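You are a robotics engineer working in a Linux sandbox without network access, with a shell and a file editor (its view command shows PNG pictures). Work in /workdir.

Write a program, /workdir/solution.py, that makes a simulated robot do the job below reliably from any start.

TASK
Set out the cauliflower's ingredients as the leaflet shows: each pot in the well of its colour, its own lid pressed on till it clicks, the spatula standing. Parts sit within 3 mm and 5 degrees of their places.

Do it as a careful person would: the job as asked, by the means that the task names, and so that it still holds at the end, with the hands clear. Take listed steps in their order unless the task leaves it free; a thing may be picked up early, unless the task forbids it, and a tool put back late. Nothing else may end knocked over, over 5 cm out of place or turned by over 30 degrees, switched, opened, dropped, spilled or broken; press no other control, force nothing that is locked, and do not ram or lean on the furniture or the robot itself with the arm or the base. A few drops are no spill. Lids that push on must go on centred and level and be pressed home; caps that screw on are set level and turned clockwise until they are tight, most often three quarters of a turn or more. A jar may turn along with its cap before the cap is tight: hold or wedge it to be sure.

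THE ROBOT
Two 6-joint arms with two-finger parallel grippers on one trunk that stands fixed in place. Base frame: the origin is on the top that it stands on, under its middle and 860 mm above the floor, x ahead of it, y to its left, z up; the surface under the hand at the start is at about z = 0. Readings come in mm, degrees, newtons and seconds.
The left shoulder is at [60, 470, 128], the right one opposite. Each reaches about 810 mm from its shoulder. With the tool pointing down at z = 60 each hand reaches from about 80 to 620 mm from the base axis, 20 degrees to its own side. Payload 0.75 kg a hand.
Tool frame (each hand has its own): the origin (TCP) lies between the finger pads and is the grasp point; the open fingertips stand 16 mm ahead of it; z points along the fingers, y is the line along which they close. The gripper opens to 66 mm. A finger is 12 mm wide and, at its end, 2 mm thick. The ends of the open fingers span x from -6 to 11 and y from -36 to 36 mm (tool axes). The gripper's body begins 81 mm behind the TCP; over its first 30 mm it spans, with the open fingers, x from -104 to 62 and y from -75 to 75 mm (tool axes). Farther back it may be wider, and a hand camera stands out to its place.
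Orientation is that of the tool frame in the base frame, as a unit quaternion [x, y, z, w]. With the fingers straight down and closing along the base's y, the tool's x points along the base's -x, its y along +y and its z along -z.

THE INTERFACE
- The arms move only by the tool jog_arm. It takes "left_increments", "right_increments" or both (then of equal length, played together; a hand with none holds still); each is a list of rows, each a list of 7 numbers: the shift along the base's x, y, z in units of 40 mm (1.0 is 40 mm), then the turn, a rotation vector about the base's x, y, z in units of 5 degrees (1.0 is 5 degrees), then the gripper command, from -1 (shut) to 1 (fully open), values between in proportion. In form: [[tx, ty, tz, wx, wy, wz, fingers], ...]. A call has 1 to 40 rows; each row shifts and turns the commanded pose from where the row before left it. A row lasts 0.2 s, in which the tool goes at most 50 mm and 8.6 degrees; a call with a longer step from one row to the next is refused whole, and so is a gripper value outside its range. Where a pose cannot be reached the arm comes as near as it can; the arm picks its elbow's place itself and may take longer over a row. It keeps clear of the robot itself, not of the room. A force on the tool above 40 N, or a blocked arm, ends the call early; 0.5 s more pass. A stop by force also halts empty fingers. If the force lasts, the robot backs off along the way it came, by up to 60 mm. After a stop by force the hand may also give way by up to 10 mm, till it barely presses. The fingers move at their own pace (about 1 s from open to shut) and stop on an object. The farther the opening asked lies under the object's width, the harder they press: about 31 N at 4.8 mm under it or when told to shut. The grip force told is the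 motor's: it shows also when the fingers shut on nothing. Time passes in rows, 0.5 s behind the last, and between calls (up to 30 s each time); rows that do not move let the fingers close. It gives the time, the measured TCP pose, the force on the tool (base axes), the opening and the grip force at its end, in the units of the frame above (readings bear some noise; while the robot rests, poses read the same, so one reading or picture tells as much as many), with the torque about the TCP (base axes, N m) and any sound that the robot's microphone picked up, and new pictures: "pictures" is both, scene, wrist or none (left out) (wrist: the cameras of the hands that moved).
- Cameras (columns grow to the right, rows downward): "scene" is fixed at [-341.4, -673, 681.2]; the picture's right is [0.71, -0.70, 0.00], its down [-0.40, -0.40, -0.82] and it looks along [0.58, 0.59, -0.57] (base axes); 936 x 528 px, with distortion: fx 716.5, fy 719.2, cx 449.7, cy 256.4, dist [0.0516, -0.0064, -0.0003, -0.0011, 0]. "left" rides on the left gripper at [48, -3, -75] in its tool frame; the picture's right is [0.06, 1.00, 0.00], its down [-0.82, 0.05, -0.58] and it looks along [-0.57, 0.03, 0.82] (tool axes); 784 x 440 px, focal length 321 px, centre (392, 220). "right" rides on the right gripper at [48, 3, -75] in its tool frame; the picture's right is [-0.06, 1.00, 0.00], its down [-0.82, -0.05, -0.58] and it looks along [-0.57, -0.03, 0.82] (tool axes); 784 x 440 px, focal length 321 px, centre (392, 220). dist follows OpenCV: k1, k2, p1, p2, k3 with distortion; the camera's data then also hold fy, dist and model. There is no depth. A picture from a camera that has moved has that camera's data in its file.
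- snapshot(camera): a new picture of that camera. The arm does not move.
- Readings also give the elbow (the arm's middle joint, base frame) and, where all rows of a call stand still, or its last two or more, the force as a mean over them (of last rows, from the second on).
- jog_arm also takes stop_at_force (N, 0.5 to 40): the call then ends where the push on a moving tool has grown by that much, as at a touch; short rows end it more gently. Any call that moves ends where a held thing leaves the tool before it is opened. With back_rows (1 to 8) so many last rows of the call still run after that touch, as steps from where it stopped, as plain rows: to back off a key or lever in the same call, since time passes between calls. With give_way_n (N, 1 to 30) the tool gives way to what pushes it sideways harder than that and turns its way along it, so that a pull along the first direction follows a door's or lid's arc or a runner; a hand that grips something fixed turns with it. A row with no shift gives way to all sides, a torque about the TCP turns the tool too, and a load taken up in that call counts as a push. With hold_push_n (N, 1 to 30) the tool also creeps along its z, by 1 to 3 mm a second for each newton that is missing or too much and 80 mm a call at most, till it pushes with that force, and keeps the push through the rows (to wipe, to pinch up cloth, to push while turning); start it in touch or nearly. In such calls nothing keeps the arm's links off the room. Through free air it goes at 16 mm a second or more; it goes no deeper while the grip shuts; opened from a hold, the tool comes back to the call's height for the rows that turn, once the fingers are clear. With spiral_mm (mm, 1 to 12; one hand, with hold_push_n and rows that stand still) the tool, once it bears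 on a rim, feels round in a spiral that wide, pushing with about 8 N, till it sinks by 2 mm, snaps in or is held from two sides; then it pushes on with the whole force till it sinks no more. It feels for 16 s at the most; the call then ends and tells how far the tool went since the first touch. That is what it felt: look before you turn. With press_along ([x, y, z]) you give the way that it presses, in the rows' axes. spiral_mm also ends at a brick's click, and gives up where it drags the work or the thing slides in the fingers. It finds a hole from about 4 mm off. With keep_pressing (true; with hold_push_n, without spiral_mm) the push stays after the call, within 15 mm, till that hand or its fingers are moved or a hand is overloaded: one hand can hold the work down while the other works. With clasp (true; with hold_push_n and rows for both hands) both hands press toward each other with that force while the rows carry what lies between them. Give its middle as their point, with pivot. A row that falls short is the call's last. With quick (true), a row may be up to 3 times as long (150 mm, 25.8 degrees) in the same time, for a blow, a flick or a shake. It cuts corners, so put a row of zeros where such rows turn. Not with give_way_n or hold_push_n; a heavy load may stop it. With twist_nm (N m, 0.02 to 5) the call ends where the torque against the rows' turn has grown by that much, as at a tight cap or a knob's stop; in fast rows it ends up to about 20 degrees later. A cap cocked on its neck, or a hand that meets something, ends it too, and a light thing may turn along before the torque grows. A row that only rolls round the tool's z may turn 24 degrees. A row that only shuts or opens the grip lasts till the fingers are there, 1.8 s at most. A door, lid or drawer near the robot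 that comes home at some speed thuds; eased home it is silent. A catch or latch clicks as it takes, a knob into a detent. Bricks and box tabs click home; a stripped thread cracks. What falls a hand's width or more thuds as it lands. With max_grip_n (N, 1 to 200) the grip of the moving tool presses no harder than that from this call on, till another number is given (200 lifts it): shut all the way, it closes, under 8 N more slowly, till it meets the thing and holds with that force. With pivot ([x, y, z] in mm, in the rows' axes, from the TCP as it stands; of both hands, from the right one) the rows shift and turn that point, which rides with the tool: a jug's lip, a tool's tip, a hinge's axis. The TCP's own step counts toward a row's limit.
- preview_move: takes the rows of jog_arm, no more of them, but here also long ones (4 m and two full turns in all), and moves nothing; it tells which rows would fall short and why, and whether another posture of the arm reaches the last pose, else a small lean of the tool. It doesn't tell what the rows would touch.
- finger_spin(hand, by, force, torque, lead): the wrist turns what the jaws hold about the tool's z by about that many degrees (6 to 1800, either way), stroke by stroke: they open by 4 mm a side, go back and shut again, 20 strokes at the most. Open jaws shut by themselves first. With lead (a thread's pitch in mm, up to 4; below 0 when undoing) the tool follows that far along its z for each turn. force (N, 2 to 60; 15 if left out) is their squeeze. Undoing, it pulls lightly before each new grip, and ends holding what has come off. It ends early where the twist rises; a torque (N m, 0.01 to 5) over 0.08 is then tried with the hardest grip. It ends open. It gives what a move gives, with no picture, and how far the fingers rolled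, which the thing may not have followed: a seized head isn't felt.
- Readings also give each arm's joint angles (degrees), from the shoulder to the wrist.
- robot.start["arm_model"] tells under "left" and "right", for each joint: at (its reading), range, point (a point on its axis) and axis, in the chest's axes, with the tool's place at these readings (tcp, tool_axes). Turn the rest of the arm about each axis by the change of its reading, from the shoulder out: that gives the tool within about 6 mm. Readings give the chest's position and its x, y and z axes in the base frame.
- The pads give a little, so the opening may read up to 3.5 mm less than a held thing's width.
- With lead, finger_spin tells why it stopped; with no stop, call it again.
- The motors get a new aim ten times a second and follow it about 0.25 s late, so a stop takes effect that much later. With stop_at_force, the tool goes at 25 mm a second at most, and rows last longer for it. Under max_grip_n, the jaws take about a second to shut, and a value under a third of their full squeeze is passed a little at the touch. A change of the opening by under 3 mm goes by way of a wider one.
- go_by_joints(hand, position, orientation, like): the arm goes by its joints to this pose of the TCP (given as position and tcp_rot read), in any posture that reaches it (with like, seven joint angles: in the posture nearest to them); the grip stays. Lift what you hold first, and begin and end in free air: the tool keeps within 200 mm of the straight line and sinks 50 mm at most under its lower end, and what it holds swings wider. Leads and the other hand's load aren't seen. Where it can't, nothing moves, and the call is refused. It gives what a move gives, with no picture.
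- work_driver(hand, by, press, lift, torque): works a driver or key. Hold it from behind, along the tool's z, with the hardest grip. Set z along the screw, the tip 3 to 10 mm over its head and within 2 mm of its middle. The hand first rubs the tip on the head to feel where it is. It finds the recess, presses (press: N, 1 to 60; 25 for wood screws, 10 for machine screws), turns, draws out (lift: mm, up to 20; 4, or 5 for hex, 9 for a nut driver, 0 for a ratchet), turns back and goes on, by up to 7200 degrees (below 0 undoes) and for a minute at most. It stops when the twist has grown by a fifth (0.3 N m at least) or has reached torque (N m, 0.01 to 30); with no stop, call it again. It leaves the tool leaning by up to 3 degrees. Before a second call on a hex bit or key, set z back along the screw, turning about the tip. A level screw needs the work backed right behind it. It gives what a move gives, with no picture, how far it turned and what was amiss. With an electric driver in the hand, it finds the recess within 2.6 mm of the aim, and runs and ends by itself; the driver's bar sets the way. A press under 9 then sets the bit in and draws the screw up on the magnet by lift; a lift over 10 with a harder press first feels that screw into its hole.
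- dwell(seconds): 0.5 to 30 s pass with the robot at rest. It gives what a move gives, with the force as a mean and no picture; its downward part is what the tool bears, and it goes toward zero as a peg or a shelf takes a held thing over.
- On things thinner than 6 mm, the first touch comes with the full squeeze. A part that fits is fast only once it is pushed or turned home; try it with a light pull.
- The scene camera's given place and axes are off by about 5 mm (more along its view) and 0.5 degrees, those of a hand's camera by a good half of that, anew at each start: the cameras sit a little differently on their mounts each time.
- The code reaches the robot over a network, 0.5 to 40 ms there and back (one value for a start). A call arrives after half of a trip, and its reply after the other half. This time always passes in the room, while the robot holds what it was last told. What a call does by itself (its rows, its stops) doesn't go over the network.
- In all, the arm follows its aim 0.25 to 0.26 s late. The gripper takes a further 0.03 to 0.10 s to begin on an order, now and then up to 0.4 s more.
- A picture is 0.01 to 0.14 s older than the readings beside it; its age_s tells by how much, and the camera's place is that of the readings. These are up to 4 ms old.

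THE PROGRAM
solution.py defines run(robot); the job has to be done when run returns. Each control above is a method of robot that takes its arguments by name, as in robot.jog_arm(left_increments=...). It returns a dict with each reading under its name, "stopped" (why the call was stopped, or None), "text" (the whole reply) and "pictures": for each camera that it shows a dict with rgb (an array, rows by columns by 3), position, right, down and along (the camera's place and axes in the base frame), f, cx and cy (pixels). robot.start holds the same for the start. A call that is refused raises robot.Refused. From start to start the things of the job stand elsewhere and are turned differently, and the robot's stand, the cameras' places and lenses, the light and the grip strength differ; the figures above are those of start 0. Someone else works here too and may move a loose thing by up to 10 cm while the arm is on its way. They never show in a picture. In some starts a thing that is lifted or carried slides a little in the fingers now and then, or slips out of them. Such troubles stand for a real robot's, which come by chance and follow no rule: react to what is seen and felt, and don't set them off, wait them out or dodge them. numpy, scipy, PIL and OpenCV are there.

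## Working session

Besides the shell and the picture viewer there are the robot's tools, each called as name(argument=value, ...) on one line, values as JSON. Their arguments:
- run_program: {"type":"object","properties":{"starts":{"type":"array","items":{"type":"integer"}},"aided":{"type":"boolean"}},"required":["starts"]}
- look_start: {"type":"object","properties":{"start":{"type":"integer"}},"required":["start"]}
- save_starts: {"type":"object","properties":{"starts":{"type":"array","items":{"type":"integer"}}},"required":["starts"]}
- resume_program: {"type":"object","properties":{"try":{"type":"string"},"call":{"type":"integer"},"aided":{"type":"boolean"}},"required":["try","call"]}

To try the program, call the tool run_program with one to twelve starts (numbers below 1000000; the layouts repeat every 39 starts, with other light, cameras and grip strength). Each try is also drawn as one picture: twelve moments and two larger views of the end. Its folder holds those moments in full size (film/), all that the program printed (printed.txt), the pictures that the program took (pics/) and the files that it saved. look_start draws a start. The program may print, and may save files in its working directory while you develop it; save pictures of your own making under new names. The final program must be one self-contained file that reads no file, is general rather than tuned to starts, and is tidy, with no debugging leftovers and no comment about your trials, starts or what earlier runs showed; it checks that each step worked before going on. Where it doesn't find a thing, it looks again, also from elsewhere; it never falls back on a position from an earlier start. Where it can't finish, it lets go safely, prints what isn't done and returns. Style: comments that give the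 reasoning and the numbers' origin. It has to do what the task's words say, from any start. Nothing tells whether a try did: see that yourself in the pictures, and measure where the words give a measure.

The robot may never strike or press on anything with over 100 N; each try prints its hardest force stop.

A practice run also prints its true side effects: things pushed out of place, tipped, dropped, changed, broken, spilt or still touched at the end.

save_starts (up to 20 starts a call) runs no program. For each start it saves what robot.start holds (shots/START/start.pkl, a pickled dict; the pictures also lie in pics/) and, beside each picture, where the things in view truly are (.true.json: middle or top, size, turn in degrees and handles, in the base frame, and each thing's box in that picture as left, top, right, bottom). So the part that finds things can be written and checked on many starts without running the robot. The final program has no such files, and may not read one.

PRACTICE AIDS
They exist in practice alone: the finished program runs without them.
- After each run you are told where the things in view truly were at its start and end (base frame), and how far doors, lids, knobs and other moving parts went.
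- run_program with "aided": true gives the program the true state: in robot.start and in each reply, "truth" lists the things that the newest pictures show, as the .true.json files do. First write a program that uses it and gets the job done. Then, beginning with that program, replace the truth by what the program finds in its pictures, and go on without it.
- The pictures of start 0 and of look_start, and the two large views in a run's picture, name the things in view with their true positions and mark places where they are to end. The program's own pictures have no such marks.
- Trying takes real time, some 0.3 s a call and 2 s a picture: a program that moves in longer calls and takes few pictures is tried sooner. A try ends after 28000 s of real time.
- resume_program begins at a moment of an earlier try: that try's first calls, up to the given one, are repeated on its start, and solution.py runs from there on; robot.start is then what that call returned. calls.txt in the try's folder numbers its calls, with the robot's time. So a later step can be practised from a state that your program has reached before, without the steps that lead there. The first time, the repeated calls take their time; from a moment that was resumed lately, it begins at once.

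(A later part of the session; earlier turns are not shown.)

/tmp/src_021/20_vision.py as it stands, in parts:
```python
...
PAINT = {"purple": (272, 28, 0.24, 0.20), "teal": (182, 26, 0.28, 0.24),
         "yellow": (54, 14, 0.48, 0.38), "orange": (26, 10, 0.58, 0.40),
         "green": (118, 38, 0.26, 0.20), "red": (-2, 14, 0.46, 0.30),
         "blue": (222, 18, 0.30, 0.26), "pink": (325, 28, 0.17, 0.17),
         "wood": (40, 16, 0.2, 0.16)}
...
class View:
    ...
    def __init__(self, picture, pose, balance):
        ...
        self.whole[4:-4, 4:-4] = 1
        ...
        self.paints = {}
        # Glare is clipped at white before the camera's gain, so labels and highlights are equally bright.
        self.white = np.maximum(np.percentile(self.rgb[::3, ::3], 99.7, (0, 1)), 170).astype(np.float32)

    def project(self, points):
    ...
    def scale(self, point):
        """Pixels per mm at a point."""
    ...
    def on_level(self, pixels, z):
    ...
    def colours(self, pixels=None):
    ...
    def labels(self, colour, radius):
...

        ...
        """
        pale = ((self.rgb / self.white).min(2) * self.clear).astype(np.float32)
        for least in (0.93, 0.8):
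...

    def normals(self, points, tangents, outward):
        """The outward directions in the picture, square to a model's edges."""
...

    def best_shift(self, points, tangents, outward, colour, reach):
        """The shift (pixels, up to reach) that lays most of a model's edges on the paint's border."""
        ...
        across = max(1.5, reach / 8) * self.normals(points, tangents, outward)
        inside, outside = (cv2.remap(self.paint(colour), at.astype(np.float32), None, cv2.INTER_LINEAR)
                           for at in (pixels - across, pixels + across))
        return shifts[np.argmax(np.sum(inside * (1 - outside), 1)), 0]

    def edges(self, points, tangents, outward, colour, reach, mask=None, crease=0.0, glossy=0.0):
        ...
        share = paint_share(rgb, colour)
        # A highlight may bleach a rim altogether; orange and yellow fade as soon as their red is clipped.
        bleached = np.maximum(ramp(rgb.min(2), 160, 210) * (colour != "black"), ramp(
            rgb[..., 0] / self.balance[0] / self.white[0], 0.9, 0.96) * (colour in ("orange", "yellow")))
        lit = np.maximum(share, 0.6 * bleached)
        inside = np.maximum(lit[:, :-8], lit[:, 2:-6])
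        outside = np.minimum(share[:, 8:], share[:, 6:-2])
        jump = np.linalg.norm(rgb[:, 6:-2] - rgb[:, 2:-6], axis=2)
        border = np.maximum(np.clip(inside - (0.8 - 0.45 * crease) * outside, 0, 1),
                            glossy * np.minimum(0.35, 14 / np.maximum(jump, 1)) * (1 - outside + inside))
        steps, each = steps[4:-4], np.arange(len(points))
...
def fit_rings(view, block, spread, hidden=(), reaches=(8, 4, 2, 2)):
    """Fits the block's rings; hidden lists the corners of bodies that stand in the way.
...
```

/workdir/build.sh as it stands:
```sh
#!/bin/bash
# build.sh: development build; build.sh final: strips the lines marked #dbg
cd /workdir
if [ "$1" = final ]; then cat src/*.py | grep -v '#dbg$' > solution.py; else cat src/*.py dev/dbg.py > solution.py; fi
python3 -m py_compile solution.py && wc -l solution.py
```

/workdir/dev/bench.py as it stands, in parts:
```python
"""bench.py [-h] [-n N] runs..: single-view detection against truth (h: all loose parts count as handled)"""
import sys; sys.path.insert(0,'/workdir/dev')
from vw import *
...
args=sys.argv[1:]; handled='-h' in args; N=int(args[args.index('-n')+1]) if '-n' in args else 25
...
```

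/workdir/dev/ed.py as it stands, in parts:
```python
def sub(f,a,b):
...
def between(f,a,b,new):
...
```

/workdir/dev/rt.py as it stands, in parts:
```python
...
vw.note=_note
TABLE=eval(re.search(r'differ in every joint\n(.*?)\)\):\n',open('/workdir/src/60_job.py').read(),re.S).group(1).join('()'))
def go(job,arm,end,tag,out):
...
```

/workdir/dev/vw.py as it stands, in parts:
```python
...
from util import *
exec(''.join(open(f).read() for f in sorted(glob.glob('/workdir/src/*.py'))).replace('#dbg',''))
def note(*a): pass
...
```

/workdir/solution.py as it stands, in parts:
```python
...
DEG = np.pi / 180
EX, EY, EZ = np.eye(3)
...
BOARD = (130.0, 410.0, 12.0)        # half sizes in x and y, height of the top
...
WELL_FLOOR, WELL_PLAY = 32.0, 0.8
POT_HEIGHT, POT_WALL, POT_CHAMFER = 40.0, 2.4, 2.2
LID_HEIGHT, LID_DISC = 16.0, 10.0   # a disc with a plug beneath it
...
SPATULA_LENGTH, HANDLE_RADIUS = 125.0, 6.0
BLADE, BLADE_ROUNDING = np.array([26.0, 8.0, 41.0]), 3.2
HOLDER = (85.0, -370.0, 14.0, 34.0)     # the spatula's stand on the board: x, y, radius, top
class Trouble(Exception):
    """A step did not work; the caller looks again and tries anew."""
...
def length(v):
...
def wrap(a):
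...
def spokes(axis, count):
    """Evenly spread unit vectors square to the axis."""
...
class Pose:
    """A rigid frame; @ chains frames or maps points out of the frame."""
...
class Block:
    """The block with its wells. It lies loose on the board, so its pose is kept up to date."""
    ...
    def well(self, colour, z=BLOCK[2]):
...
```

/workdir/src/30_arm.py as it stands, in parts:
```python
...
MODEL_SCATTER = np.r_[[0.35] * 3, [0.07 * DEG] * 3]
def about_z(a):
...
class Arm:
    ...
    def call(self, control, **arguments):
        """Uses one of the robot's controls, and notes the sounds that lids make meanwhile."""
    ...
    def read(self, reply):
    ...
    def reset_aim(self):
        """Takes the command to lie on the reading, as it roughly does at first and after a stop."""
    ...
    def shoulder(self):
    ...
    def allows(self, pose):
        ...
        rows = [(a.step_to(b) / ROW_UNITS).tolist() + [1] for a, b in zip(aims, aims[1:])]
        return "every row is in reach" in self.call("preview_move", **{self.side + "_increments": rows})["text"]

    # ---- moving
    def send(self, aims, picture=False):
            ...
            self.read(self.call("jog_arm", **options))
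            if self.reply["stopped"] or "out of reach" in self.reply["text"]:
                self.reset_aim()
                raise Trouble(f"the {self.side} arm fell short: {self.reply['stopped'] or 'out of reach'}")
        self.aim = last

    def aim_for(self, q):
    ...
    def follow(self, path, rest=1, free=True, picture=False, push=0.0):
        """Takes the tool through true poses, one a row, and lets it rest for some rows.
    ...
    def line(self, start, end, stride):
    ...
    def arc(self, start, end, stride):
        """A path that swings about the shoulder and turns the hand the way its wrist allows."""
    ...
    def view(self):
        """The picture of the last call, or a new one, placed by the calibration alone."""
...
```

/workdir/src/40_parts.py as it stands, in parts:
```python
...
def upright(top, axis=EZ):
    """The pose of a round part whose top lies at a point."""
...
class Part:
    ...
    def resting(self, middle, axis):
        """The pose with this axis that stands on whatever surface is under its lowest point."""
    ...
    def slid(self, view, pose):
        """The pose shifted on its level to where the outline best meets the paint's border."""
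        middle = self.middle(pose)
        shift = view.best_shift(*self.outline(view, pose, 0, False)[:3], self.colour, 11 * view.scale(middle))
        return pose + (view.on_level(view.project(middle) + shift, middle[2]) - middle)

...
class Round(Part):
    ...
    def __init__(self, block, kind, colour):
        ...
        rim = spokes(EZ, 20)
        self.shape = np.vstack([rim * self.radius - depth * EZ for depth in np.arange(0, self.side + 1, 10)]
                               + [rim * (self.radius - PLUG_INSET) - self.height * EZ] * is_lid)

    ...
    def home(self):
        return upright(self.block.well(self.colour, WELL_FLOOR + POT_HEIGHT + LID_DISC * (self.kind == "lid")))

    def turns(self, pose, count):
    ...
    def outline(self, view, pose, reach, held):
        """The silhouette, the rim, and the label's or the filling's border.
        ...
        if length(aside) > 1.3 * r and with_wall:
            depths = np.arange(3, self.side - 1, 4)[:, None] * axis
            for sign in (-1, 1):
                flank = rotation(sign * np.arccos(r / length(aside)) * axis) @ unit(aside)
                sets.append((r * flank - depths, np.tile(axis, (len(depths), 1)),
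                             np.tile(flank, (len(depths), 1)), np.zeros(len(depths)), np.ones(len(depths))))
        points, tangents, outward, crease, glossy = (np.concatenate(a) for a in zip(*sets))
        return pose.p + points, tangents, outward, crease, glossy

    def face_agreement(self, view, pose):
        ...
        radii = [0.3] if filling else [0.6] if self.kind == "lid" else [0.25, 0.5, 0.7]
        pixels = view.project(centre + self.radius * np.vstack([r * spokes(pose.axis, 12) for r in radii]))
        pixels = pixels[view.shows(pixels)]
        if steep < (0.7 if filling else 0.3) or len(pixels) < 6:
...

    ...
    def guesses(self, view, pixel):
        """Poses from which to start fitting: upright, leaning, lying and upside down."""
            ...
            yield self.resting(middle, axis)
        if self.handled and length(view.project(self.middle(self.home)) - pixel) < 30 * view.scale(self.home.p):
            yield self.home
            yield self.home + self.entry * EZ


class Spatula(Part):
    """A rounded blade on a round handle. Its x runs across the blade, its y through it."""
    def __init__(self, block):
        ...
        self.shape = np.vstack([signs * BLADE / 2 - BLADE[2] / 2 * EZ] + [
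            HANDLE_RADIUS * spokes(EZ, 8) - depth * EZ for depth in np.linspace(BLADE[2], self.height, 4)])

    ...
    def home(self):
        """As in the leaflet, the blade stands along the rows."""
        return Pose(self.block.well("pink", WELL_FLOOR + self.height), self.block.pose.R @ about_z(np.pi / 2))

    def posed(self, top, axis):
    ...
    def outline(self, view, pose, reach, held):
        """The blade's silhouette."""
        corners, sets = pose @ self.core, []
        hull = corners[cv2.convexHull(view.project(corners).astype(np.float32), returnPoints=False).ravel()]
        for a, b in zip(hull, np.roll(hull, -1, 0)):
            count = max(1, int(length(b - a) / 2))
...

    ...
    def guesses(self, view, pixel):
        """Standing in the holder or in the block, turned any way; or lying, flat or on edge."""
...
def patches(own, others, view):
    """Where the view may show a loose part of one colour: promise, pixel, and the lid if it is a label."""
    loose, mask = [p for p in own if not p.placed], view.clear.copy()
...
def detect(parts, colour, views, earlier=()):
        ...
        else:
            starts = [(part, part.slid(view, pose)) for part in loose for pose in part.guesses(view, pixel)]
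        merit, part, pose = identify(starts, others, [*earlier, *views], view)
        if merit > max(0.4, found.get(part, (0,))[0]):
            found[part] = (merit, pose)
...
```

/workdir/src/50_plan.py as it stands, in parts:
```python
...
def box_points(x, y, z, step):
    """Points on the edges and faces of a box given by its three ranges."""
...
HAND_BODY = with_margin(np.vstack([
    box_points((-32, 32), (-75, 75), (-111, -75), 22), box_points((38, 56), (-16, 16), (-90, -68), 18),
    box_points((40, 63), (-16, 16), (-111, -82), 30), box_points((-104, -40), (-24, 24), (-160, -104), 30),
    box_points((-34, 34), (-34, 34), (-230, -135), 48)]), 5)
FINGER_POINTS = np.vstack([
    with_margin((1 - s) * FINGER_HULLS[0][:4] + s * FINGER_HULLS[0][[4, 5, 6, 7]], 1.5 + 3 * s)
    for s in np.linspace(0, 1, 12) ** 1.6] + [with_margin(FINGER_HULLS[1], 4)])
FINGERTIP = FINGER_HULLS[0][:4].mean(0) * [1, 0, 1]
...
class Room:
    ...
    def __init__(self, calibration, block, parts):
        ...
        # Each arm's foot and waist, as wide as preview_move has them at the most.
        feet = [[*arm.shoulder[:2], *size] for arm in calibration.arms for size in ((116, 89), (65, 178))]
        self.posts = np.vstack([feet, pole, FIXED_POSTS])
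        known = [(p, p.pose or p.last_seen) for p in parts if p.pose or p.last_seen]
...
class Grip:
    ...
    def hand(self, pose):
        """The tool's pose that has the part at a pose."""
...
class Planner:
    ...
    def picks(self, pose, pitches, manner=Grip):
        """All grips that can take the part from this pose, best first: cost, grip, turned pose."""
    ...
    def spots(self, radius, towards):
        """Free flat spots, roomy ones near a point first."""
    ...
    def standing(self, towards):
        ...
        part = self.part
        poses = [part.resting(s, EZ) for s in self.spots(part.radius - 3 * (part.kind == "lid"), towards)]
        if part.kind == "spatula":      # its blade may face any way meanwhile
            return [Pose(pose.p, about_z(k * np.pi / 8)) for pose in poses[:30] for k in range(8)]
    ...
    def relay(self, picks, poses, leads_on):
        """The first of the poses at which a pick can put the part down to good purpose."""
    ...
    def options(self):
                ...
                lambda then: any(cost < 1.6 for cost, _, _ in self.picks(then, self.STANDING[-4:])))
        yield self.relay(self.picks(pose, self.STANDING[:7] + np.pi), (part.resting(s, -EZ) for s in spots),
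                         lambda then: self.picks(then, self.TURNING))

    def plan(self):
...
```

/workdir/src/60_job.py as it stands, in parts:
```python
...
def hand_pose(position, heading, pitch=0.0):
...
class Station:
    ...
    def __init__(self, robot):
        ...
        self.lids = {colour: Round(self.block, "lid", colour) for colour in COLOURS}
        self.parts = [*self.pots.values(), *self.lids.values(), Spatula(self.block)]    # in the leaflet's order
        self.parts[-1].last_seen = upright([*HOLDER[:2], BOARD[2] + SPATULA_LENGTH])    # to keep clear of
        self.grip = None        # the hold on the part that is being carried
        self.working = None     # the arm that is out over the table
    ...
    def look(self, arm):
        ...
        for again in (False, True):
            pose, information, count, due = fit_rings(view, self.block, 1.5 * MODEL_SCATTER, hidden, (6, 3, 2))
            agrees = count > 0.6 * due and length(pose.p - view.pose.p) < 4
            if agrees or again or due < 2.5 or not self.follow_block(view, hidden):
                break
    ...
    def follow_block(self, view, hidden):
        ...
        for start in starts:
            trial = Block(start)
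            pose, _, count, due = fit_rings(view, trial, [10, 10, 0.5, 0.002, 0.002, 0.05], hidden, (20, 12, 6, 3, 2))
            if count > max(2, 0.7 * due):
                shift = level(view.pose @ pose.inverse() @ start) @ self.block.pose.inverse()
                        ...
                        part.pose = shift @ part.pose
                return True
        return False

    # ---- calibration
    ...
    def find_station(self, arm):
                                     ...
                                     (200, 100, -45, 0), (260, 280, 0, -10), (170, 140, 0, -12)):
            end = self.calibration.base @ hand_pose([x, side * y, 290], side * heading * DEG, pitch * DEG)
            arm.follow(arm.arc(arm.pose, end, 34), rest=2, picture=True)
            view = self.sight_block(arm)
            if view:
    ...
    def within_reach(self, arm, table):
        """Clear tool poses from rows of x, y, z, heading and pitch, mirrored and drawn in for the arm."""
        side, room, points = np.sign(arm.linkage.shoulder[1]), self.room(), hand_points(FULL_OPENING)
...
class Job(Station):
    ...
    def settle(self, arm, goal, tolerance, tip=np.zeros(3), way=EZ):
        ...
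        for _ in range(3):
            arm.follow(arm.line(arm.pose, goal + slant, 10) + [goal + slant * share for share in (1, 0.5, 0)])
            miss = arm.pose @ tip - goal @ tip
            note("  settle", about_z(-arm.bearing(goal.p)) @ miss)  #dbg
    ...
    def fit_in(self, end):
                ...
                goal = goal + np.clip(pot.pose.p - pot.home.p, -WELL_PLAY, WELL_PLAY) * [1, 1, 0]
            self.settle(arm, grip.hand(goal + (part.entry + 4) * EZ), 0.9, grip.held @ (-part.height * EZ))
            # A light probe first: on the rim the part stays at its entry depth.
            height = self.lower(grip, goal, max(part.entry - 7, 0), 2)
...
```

```bash
cd /workdir && python3 - <<'E'
import sys; sys.path.insert(0,'dev')
from ed import *
f='20_vision.py'
sub(f,'''        # Glare is clipped at white before the camera's gain, so labels and highlights are equally bright.
''','''        # Glare is clipped before the camera's gain, so labels and highlights are equally bright.
''')
between(f,'''        pale = ((self.rgb / self.white)''','''    def normals(''','''        pale = (self.rgb / self.white).min(2) * self.clear
        contours = [contour for least in (0.93, 0.8) for contour in cv2.findContours(
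            (pale > least).astype(np.uint8), cv2.RETR_LIST, cv2.CHAIN_APPROX_NONE)[0]]
        for contour in contours:
            area = -cv2.contourArea(contour, oriented=True)     # holes count as negative
            if area < 100:
                continue
            middle, axes, _ = cv2.fitEllipse(contour)
            sizes = np.array(cv2.fitEllipse(self.on_level(contour, 20)[..., :2].astype(np.float32))[1])
            is_ellipse = abs(area / (np.prod(axes) * np.pi / 4) - 1) < 0.06
            if is_ellipse and min(abs(sizes / (2 * radius) - 1)) < 0.11:
                label, rim = (np.median(self.colours(middle + k * (contour - middle))[:, 0], 0)
                              for k in (0.85, 1.2))
                hue, sat, _ = cv2.cvtColor((rim / (label + 1))[None, None], cv2.COLOR_RGB2HSV)[0, 0]
                wanted, half = PAINT[colour][:2]
                if sat > 0.1 and abs(wrap((hue - wanted) * DEG)) < (half + 14) * DEG:
                    yield np.array(middle)

''')
sub(f,'''        inside, outside = (cv2.remap''','''        within, beyond = (cv2.remap''')
sub(f,'''                           for at in (pixels - across, pixels + across))
        return shifts[np.argmax(np.sum(inside * (1 - outside), 1)), 0]''','''                          for at in (pixels - across, pixels + across))
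        return shifts[np.argmax(np.sum(within * (1 - beyond), 1)), 0]''')
sub(f,'''        # A highlight may bleach a rim altogether; orange and yellow fade as soon as their red is clipped.
''','''        # A highlight may bleach a rim altogether; orange and yellow fade once their red is clipped.
''')
sub(f,'''        inside = np.maximum(lit[:, :-8], lit[:, 2:-6])
        outside = np.minimum(share[:, 8:], share[:, 6:-2])''','''        within = np.maximum(lit[:, :-8], lit[:, 2:-6])
        beyond = np.minimum(share[:, 8:], share[:, 6:-2])''')
sub(f,'''np.clip(inside - (0.8 - 0.45 * crease) * outside, 0, 1)''','''np.clip(within - (0.8 - 0.45 * crease) * beyond, 0, 1)''')
sub(f,'''(1 - outside + inside))''','''(1 - beyond + within))''')
f='30_arm.py'
sub(f,'''        return "every row is in reach" in self.call("preview_move", **{self.side + "_increments": rows})["text"]
''','''        preview = self.call("preview_move", **{self.side + "_increments": rows})
        return "every row is in reach" in preview["text"]
''')
sub(f,'''            if self.reply["stopped"] or "out of reach" in self.reply["text"]:
                self.reset_aim()
                raise Trouble(f"the {self.side} arm fell short: {self.reply['stopped'] or 'out of reach'}")
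''','''            if self.reply["stopped"] or "out of reach" in self.reply["text"]:
                self.reset_aim()
                reason = self.reply["stopped"] or "out of reach"
                raise Trouble(f"the {self.side} arm fell short: {reason}")
''')
f='40_parts.py'
sub(f,'''        middle = self.middle(pose)
        shift = view.best_shift(*self.outline(view, pose, 0, False)[:3], self.colour, 11 * view.scale(middle))
''','''        middle, outline = self.middle(pose), self.outline(view, pose, 0, False)[:3]
        shift = view.best_shift(*outline, self.colour, 11 * view.scale(middle))
''')
sub(f,'''        self.shape = np.vstack([rim * self.radius - depth * EZ for depth in np.arange(0, self.side + 1, 10)]
''','''        self.shape = np.vstack([rim * self.radius - z * EZ for z in np.arange(0, self.side + 1, 10)]
''')
sub(f,'''        return upright(self.block.well(self.colour, WELL_FLOOR + POT_HEIGHT + LID_DISC * (self.kind == "lid")))
''','''        top = WELL_FLOOR + POT_HEIGHT + LID_DISC * (self.kind == "lid")
        return upright(self.block.well(self.colour, top))
''')
sub(f,'''                sets.append((r * flank - depths, np.tile(axis, (len(depths), 1)),
                             np.tile(flank, (len(depths), 1)), np.zeros(len(depths)), np.ones(len(depths))))
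''','''                sets.append((r * flank - depths, np.outer(ones, axis), np.outer(ones, flank),
                             0 * ones, ones))
''')
sub(f,'''            depths = np.arange(3, self.side - 1, 4)[:, None] * axis
''','''            depths = np.arange(3, self.side - 1, 4)[:, None] * axis
            ones = np.ones(len(depths))
''')
sub(f,'''        pixels = view.project(centre + self.radius * np.vstack([r * spokes(pose.axis, 12) for r in radii]))
''','''        rim = self.radius * spokes(pose.axis, 12)
        pixels = view.project(centre + np.vstack([r * rim for r in radii]))
''')
sub(f,'''        if self.handled and length(view.project(self.middle(self.home)) - pixel) < 30 * view.scale(self.home.p):
''','''        from_home = length(view.project(self.middle(self.home)) - pixel) / view.scale(self.home.p)
        if self.handled and from_home < 30:
''')
sub(f,'''            HANDLE_RADIUS * spokes(EZ, 8) - depth * EZ for depth in np.linspace(BLADE[2], self.height, 4)])''','''            HANDLE_RADIUS * spokes(EZ, 8) - z * EZ for z in np.linspace(BLADE[2], self.height, 4)])''')
sub(f,'''        return Pose(self.block.well("pink", WELL_FLOOR + self.height), self.block.pose.R @ about_z(np.pi / 2))
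''','''        top = self.block.well("pink", WELL_FLOOR + self.height)
        return Pose(top, self.block.pose.R @ about_z(np.pi / 2))
''')
sub(f,'''        hull = corners[cv2.convexHull(view.project(corners).astype(np.float32), returnPoints=False).ravel()]
''','''        pixels = view.project(corners).astype(np.float32)
        hull = corners[cv2.convexHull(pixels, returnPoints=False).ravel()]
''')
sub(f,'''    """Where the view may show a loose part of one colour: promise, pixel, and the lid if it is a label."""''','''    """Where the view may show a loose part of one colour: promise, pixel, and a label's lid."""''')
sub(f,'''            starts = [(part, part.slid(view, pose)) for part in loose for pose in part.guesses(view, pixel)]
''','''            starts = [(part, part.slid(view, pose))
                      for part in loose for pose in part.guesses(view, pixel)]
''')
f='50_plan.py'
between(f,'''    box_points((-32, 32), (-75, 75)''','''FINGER_POINTS =''','''    box_points((-32, 32), (-75, 75), (-111, -75), 22),
    box_points((38, 56), (-16, 16), (-90, -68), 18),
    box_points((40, 63), (-16, 16), (-111, -82), 30),
    box_points((-104, -40), (-24, 24), (-160, -104), 30),
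    box_points((-34, 34), (-34, 34), (-230, -135), 48)]), 5)
''')
sub(f,'''        feet = [[*arm.shoulder[:2], *size] for arm in calibration.arms for size in ((116, 89), (65, 178))]
''','''        feet = [[*arm.shoulder[:2], radius, top]
                for arm in calibration.arms for radius, top in ((116, 89), (65, 178))]
''')
sub(f,'''        poses = [part.resting(s, EZ) for s in self.spots(part.radius - 3 * (part.kind == "lid"), towards)]
''','''        foot = part.radius - 3 * (part.kind == "lid")
        poses = [part.resting(spot, EZ) for spot in self.spots(foot, towards)]
''')
sub(f,'''        yield self.relay(self.picks(pose, self.STANDING[:7] + np.pi), (part.resting(s, -EZ) for s in spots),
                         lambda then: self.picks(then, self.TURNING))
''','''        # Upside down where the hand can't lean far enough to turn it: shift it as it is.
        yield self.relay(self.picks(pose, self.STANDING[:7] + np.pi),
                         (part.resting(s, -EZ) for s in spots),
                         lambda then: self.picks(then, self.TURNING))
''')
f='60_job.py'
sub(f,'''        self.parts = [*self.pots.values(), *self.lids.values(), Spatula(self.block)]    # in the leaflet's order
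        self.parts[-1].last_seen = upright([*HOLDER[:2], BOARD[2] + SPATULA_LENGTH])    # to keep clear of
''','''        # Till the spatula has been seen, the arms keep clear of the space above its holder.
        spatula = Spatula(self.block)
        spatula.last_seen = upright([*HOLDER[:2], BOARD[2] + SPATULA_LENGTH])
        self.parts = [*self.pots.values(), *self.lids.values(), spatula]    # in the leaflet's order
''')
sub(f,'''            pose, information, count, due = fit_rings(view, self.block, 1.5 * MODEL_SCATTER, hidden, (6, 3, 2))
''','''            pose, information, count, due = fit_rings(view, self.block, 1.5 * MODEL_SCATTER, hidden,
                                                      (6, 3, 2))
''')
sub(f,'''            trial = Block(start)
            pose, _, count, due = fit_rings(view, trial, [10, 10, 0.5, 0.002, 0.002, 0.05], hidden, (20, 12, 6, 3, 2))
''','''            pose, _, count, due = fit_rings(view, Block(start), [10, 10, 0.5, 0.002, 0.002, 0.05],
                                            hidden, (20, 12, 6, 3, 2))
''')
sub(f,'''            end = self.calibration.base @ hand_pose([x, side * y, 290], side * heading * DEG, pitch * DEG)
            arm.follow(arm.arc(arm.pose, end, 34), rest=2, picture=True)
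''','''            end = hand_pose([x, side * y, 290], side * heading * DEG, pitch * DEG)  # in the base frame
            arm.follow(arm.arc(arm.pose, self.calibration.base @ end, 34), rest=2, picture=True)
''')
sub(f,'''        """Clear tool poses from rows of x, y, z, heading and pitch, mirrored and drawn in for the arm."""''','''        """Clear tool poses from rows of x, y, z, heading and pitch, mirrored and drawn in to suit."""''')
sub(f,'''            arm.follow(arm.line(arm.pose, goal + slant, 10) + [goal + slant * share for share in (1, 0.5, 0)])
''','''            arm.follow(arm.line(arm.pose, goal + slant, 10) + [goal + slant, goal + slant / 2, goal])
''')
sub(f,'''            self.settle(arm, grip.hand(goal + (part.entry + 4) * EZ), 0.9, grip.held @ (-part.height * EZ))
''','''            foot = grip.held @ (-part.height * EZ)
            self.settle(arm, grip.hand(goal + (part.entry + 4) * EZ), 0.9, foot)
''')
sub(f,'''            return True
        except Trouble as trouble:
            print("Trouble:", trouble)''','''            return True
        except (Trouble, np.linalg.LinAlgError, cv2.error) as trouble:  # a fit may be degenerate
            print("Trouble:", trouble)''')
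import glob
for f in glob.glob('src/*.py'):
    s=open(f).read().strip('\n')+'\n'
    open(f,'w').write(s+('' if '90_' in f else '\n\n'))
E
./build.sh final; awk 'length>105' solution.py; python3 - <<'E'
import ast,re
s=open('/workdir/solution.py').read(); t=ast.parse(s)
names=[n.name for n in ast.walk(t) if isinstance(n,(ast.FunctionDef,ast.ClassDef))]+[x.id for n in t.body if isinstance(n,ast.Assign) for tt in n.targets for x in ast.walk(tt) if isinstance(x,ast.Name)]
names+=[x.attr for x in ast.walk(t) if isinstance(x,ast.Attribute) and isinstance(x.ctx,ast.Store)]
print([n for n in set(names) if len(re.findall(r'\b'+n+r'\b',s))<2])
for f in ast.walk(t):
    if isinstance(f,ast.FunctionDef):
        st={x.id for x in ast.walk(f) if isinstance(x,ast.Name) and isinstance(x.ctx,ast.Store)}|{a.arg for a in f.args.args}; ld={x.id for x in ast.walk(f) if isinstance(x,ast.Name) and isinstance(x.ctx,ast.Load)}
        if st-ld-{'_','self'}: print(f.name,st-ld-{'_','self'})
E
cat /tmp/R | head -c 300; (time python3 dev/bench.py -n 12 $(cat /tmp/R)) 2>&1 | tail -14 | cut -c1-200
```

```text
2209 solution.py
['__matmul__', '__add__']
turns {'count'}
outline {'held', 'reach'}
sight_block {'due'}
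019_start10 019_start13 019_start17 019_start18 019_start20 019_start22 019_start24 019_start25 019_start28 019_start34 019_start37 019_start6 020_start17 020_start2 020_start20 020_start25 020_start26 020_start29 020_start30 020_start31 020_start32 020_start33 020_start34 020_start35
   pot pur 1 0.80/0.80 | yel 4 0.58/0.61 | ora 3 0.14/0.70 | gre 3 0.12/0.60 | red 9 0.56/0.63 | blu 4 0.59/0.61
   lid pur 13 0.10/0.58 | tea 3 0.49/0.81 | yel 6 0.78/0.90 | ora 10 0.61/0.86 | gre 21 0.72/0.81 | red 16 0.00/0.70 | blu 9 0.60/0.82
   spatula pin 27 0.72/0.82
near
   pot pur 3 0.72/0.76 | tea 16 0.65/0.70 | yel 6 0.50/0.67 | ora 13 0.67/0.70 | gre 9 0.55/0.65 | red 14 0.66/0.72 | blu 9 0.48/0.69
   lid pur 14 0.74/0.86 | tea 14 0.83/0.88 | yel 8 0.79/0.86 | ora 17 0.77/0.86 | gre 11 0.54/0.86 | red 15 0.74/0.85 | blu 16 0.78/0.88
   spatula pin 6 0.62/0.72
n 300 missed 9 <.55 26 err [0.77 4.57] tilt err [0.   3.02 9.4 ]
low near [('9_start10', 77, 'purple lid', 0.46), ('9_start25', 72, 'blue pot', 0.49), ('9_start25', 98, 'green pot', 0.51), ('0_start17', 158, 'green lid', 0.54), ('0_start17', 177, 'green lid', 0.5),
false 8 >.55: 3 [('9_start6', '136', 'yellow lid', '0.56', '[-139.0, -144.0, 20.0]', '233'), ('0_start25', '26', 'red pot', '0.56', '[136.0, -338.0, 36.0]', '683'), ('0_start32', '80', 'green pot', '0

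real	2m57.759s
user	5m26.945s
sys	0m11.868s
```

```bash
cd /workdir; rm -rf /tmp/src_025; cp -r src /tmp/src_025; mkdir -p /tmp/old && sed 's#/workdir/src/#/tmp/src_021/#' dev/vw.py > /tmp/old/vw.py && sed "s#sys.path.insert(0,'/workdir/dev')#sys.path.insert(0,'/workdir/dev'); sys.path.insert(0,'/tmp/old')#" dev/bench.py > /tmp/old/bench.py && head -3 /tmp/old/bench.py | cut -c1-160; ls /tmp/src_021; python3 /tmp/old/bench.py -n 12 $(cat /tmp/R) 2>&1 | tail -3 | cut -c1-200
```

```text
"""bench.py [-h] [-n N] runs..: single-view detection against truth (h: all loose parts count as handled)"""
import sys; sys.path.insert(0,'/workdir/dev'); sys.path.insert(0,'/tmp/old')
from vw import *
10_base.py
20_vision.py
30_arm.py
40_parts.py
50_plan.py
60_job.py
90_run.py
n 297 missed 9 <.55 26 err [0.79 4.77] tilt err [0.   3.44 9.42]
low near [('9_start10', 77, 'purple lid', 0.46), ('9_start25', 72, 'blue pot', 0.49), ('9_start25', 98, 'green pot', 0.51), ('0_start17', 158, 'green lid', 0.54), ('0_start17', 177, 'green lid', 0.5),
false 7 >.55: 2 [('0_start25', '26', 'red pot', '0.56', '[136.0, -338.0, 36.0]', '683'), ('0_start32', '80', 'green pot', '0.56', '[42.0, -41.0, 71.0]', '314'), ('9_start6', '136', 'yellow lid', '0.53
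```

```bash
cd /workdir && ./build.sh final && grep -n "dbg\|note(\|keep_view\|keep_move\|truth\|open(" solution.py; md5sum solution.py
```

```text
2209 solution.py
59e4f50cc206abc13413b1d11f37ff4d  solution.py
```

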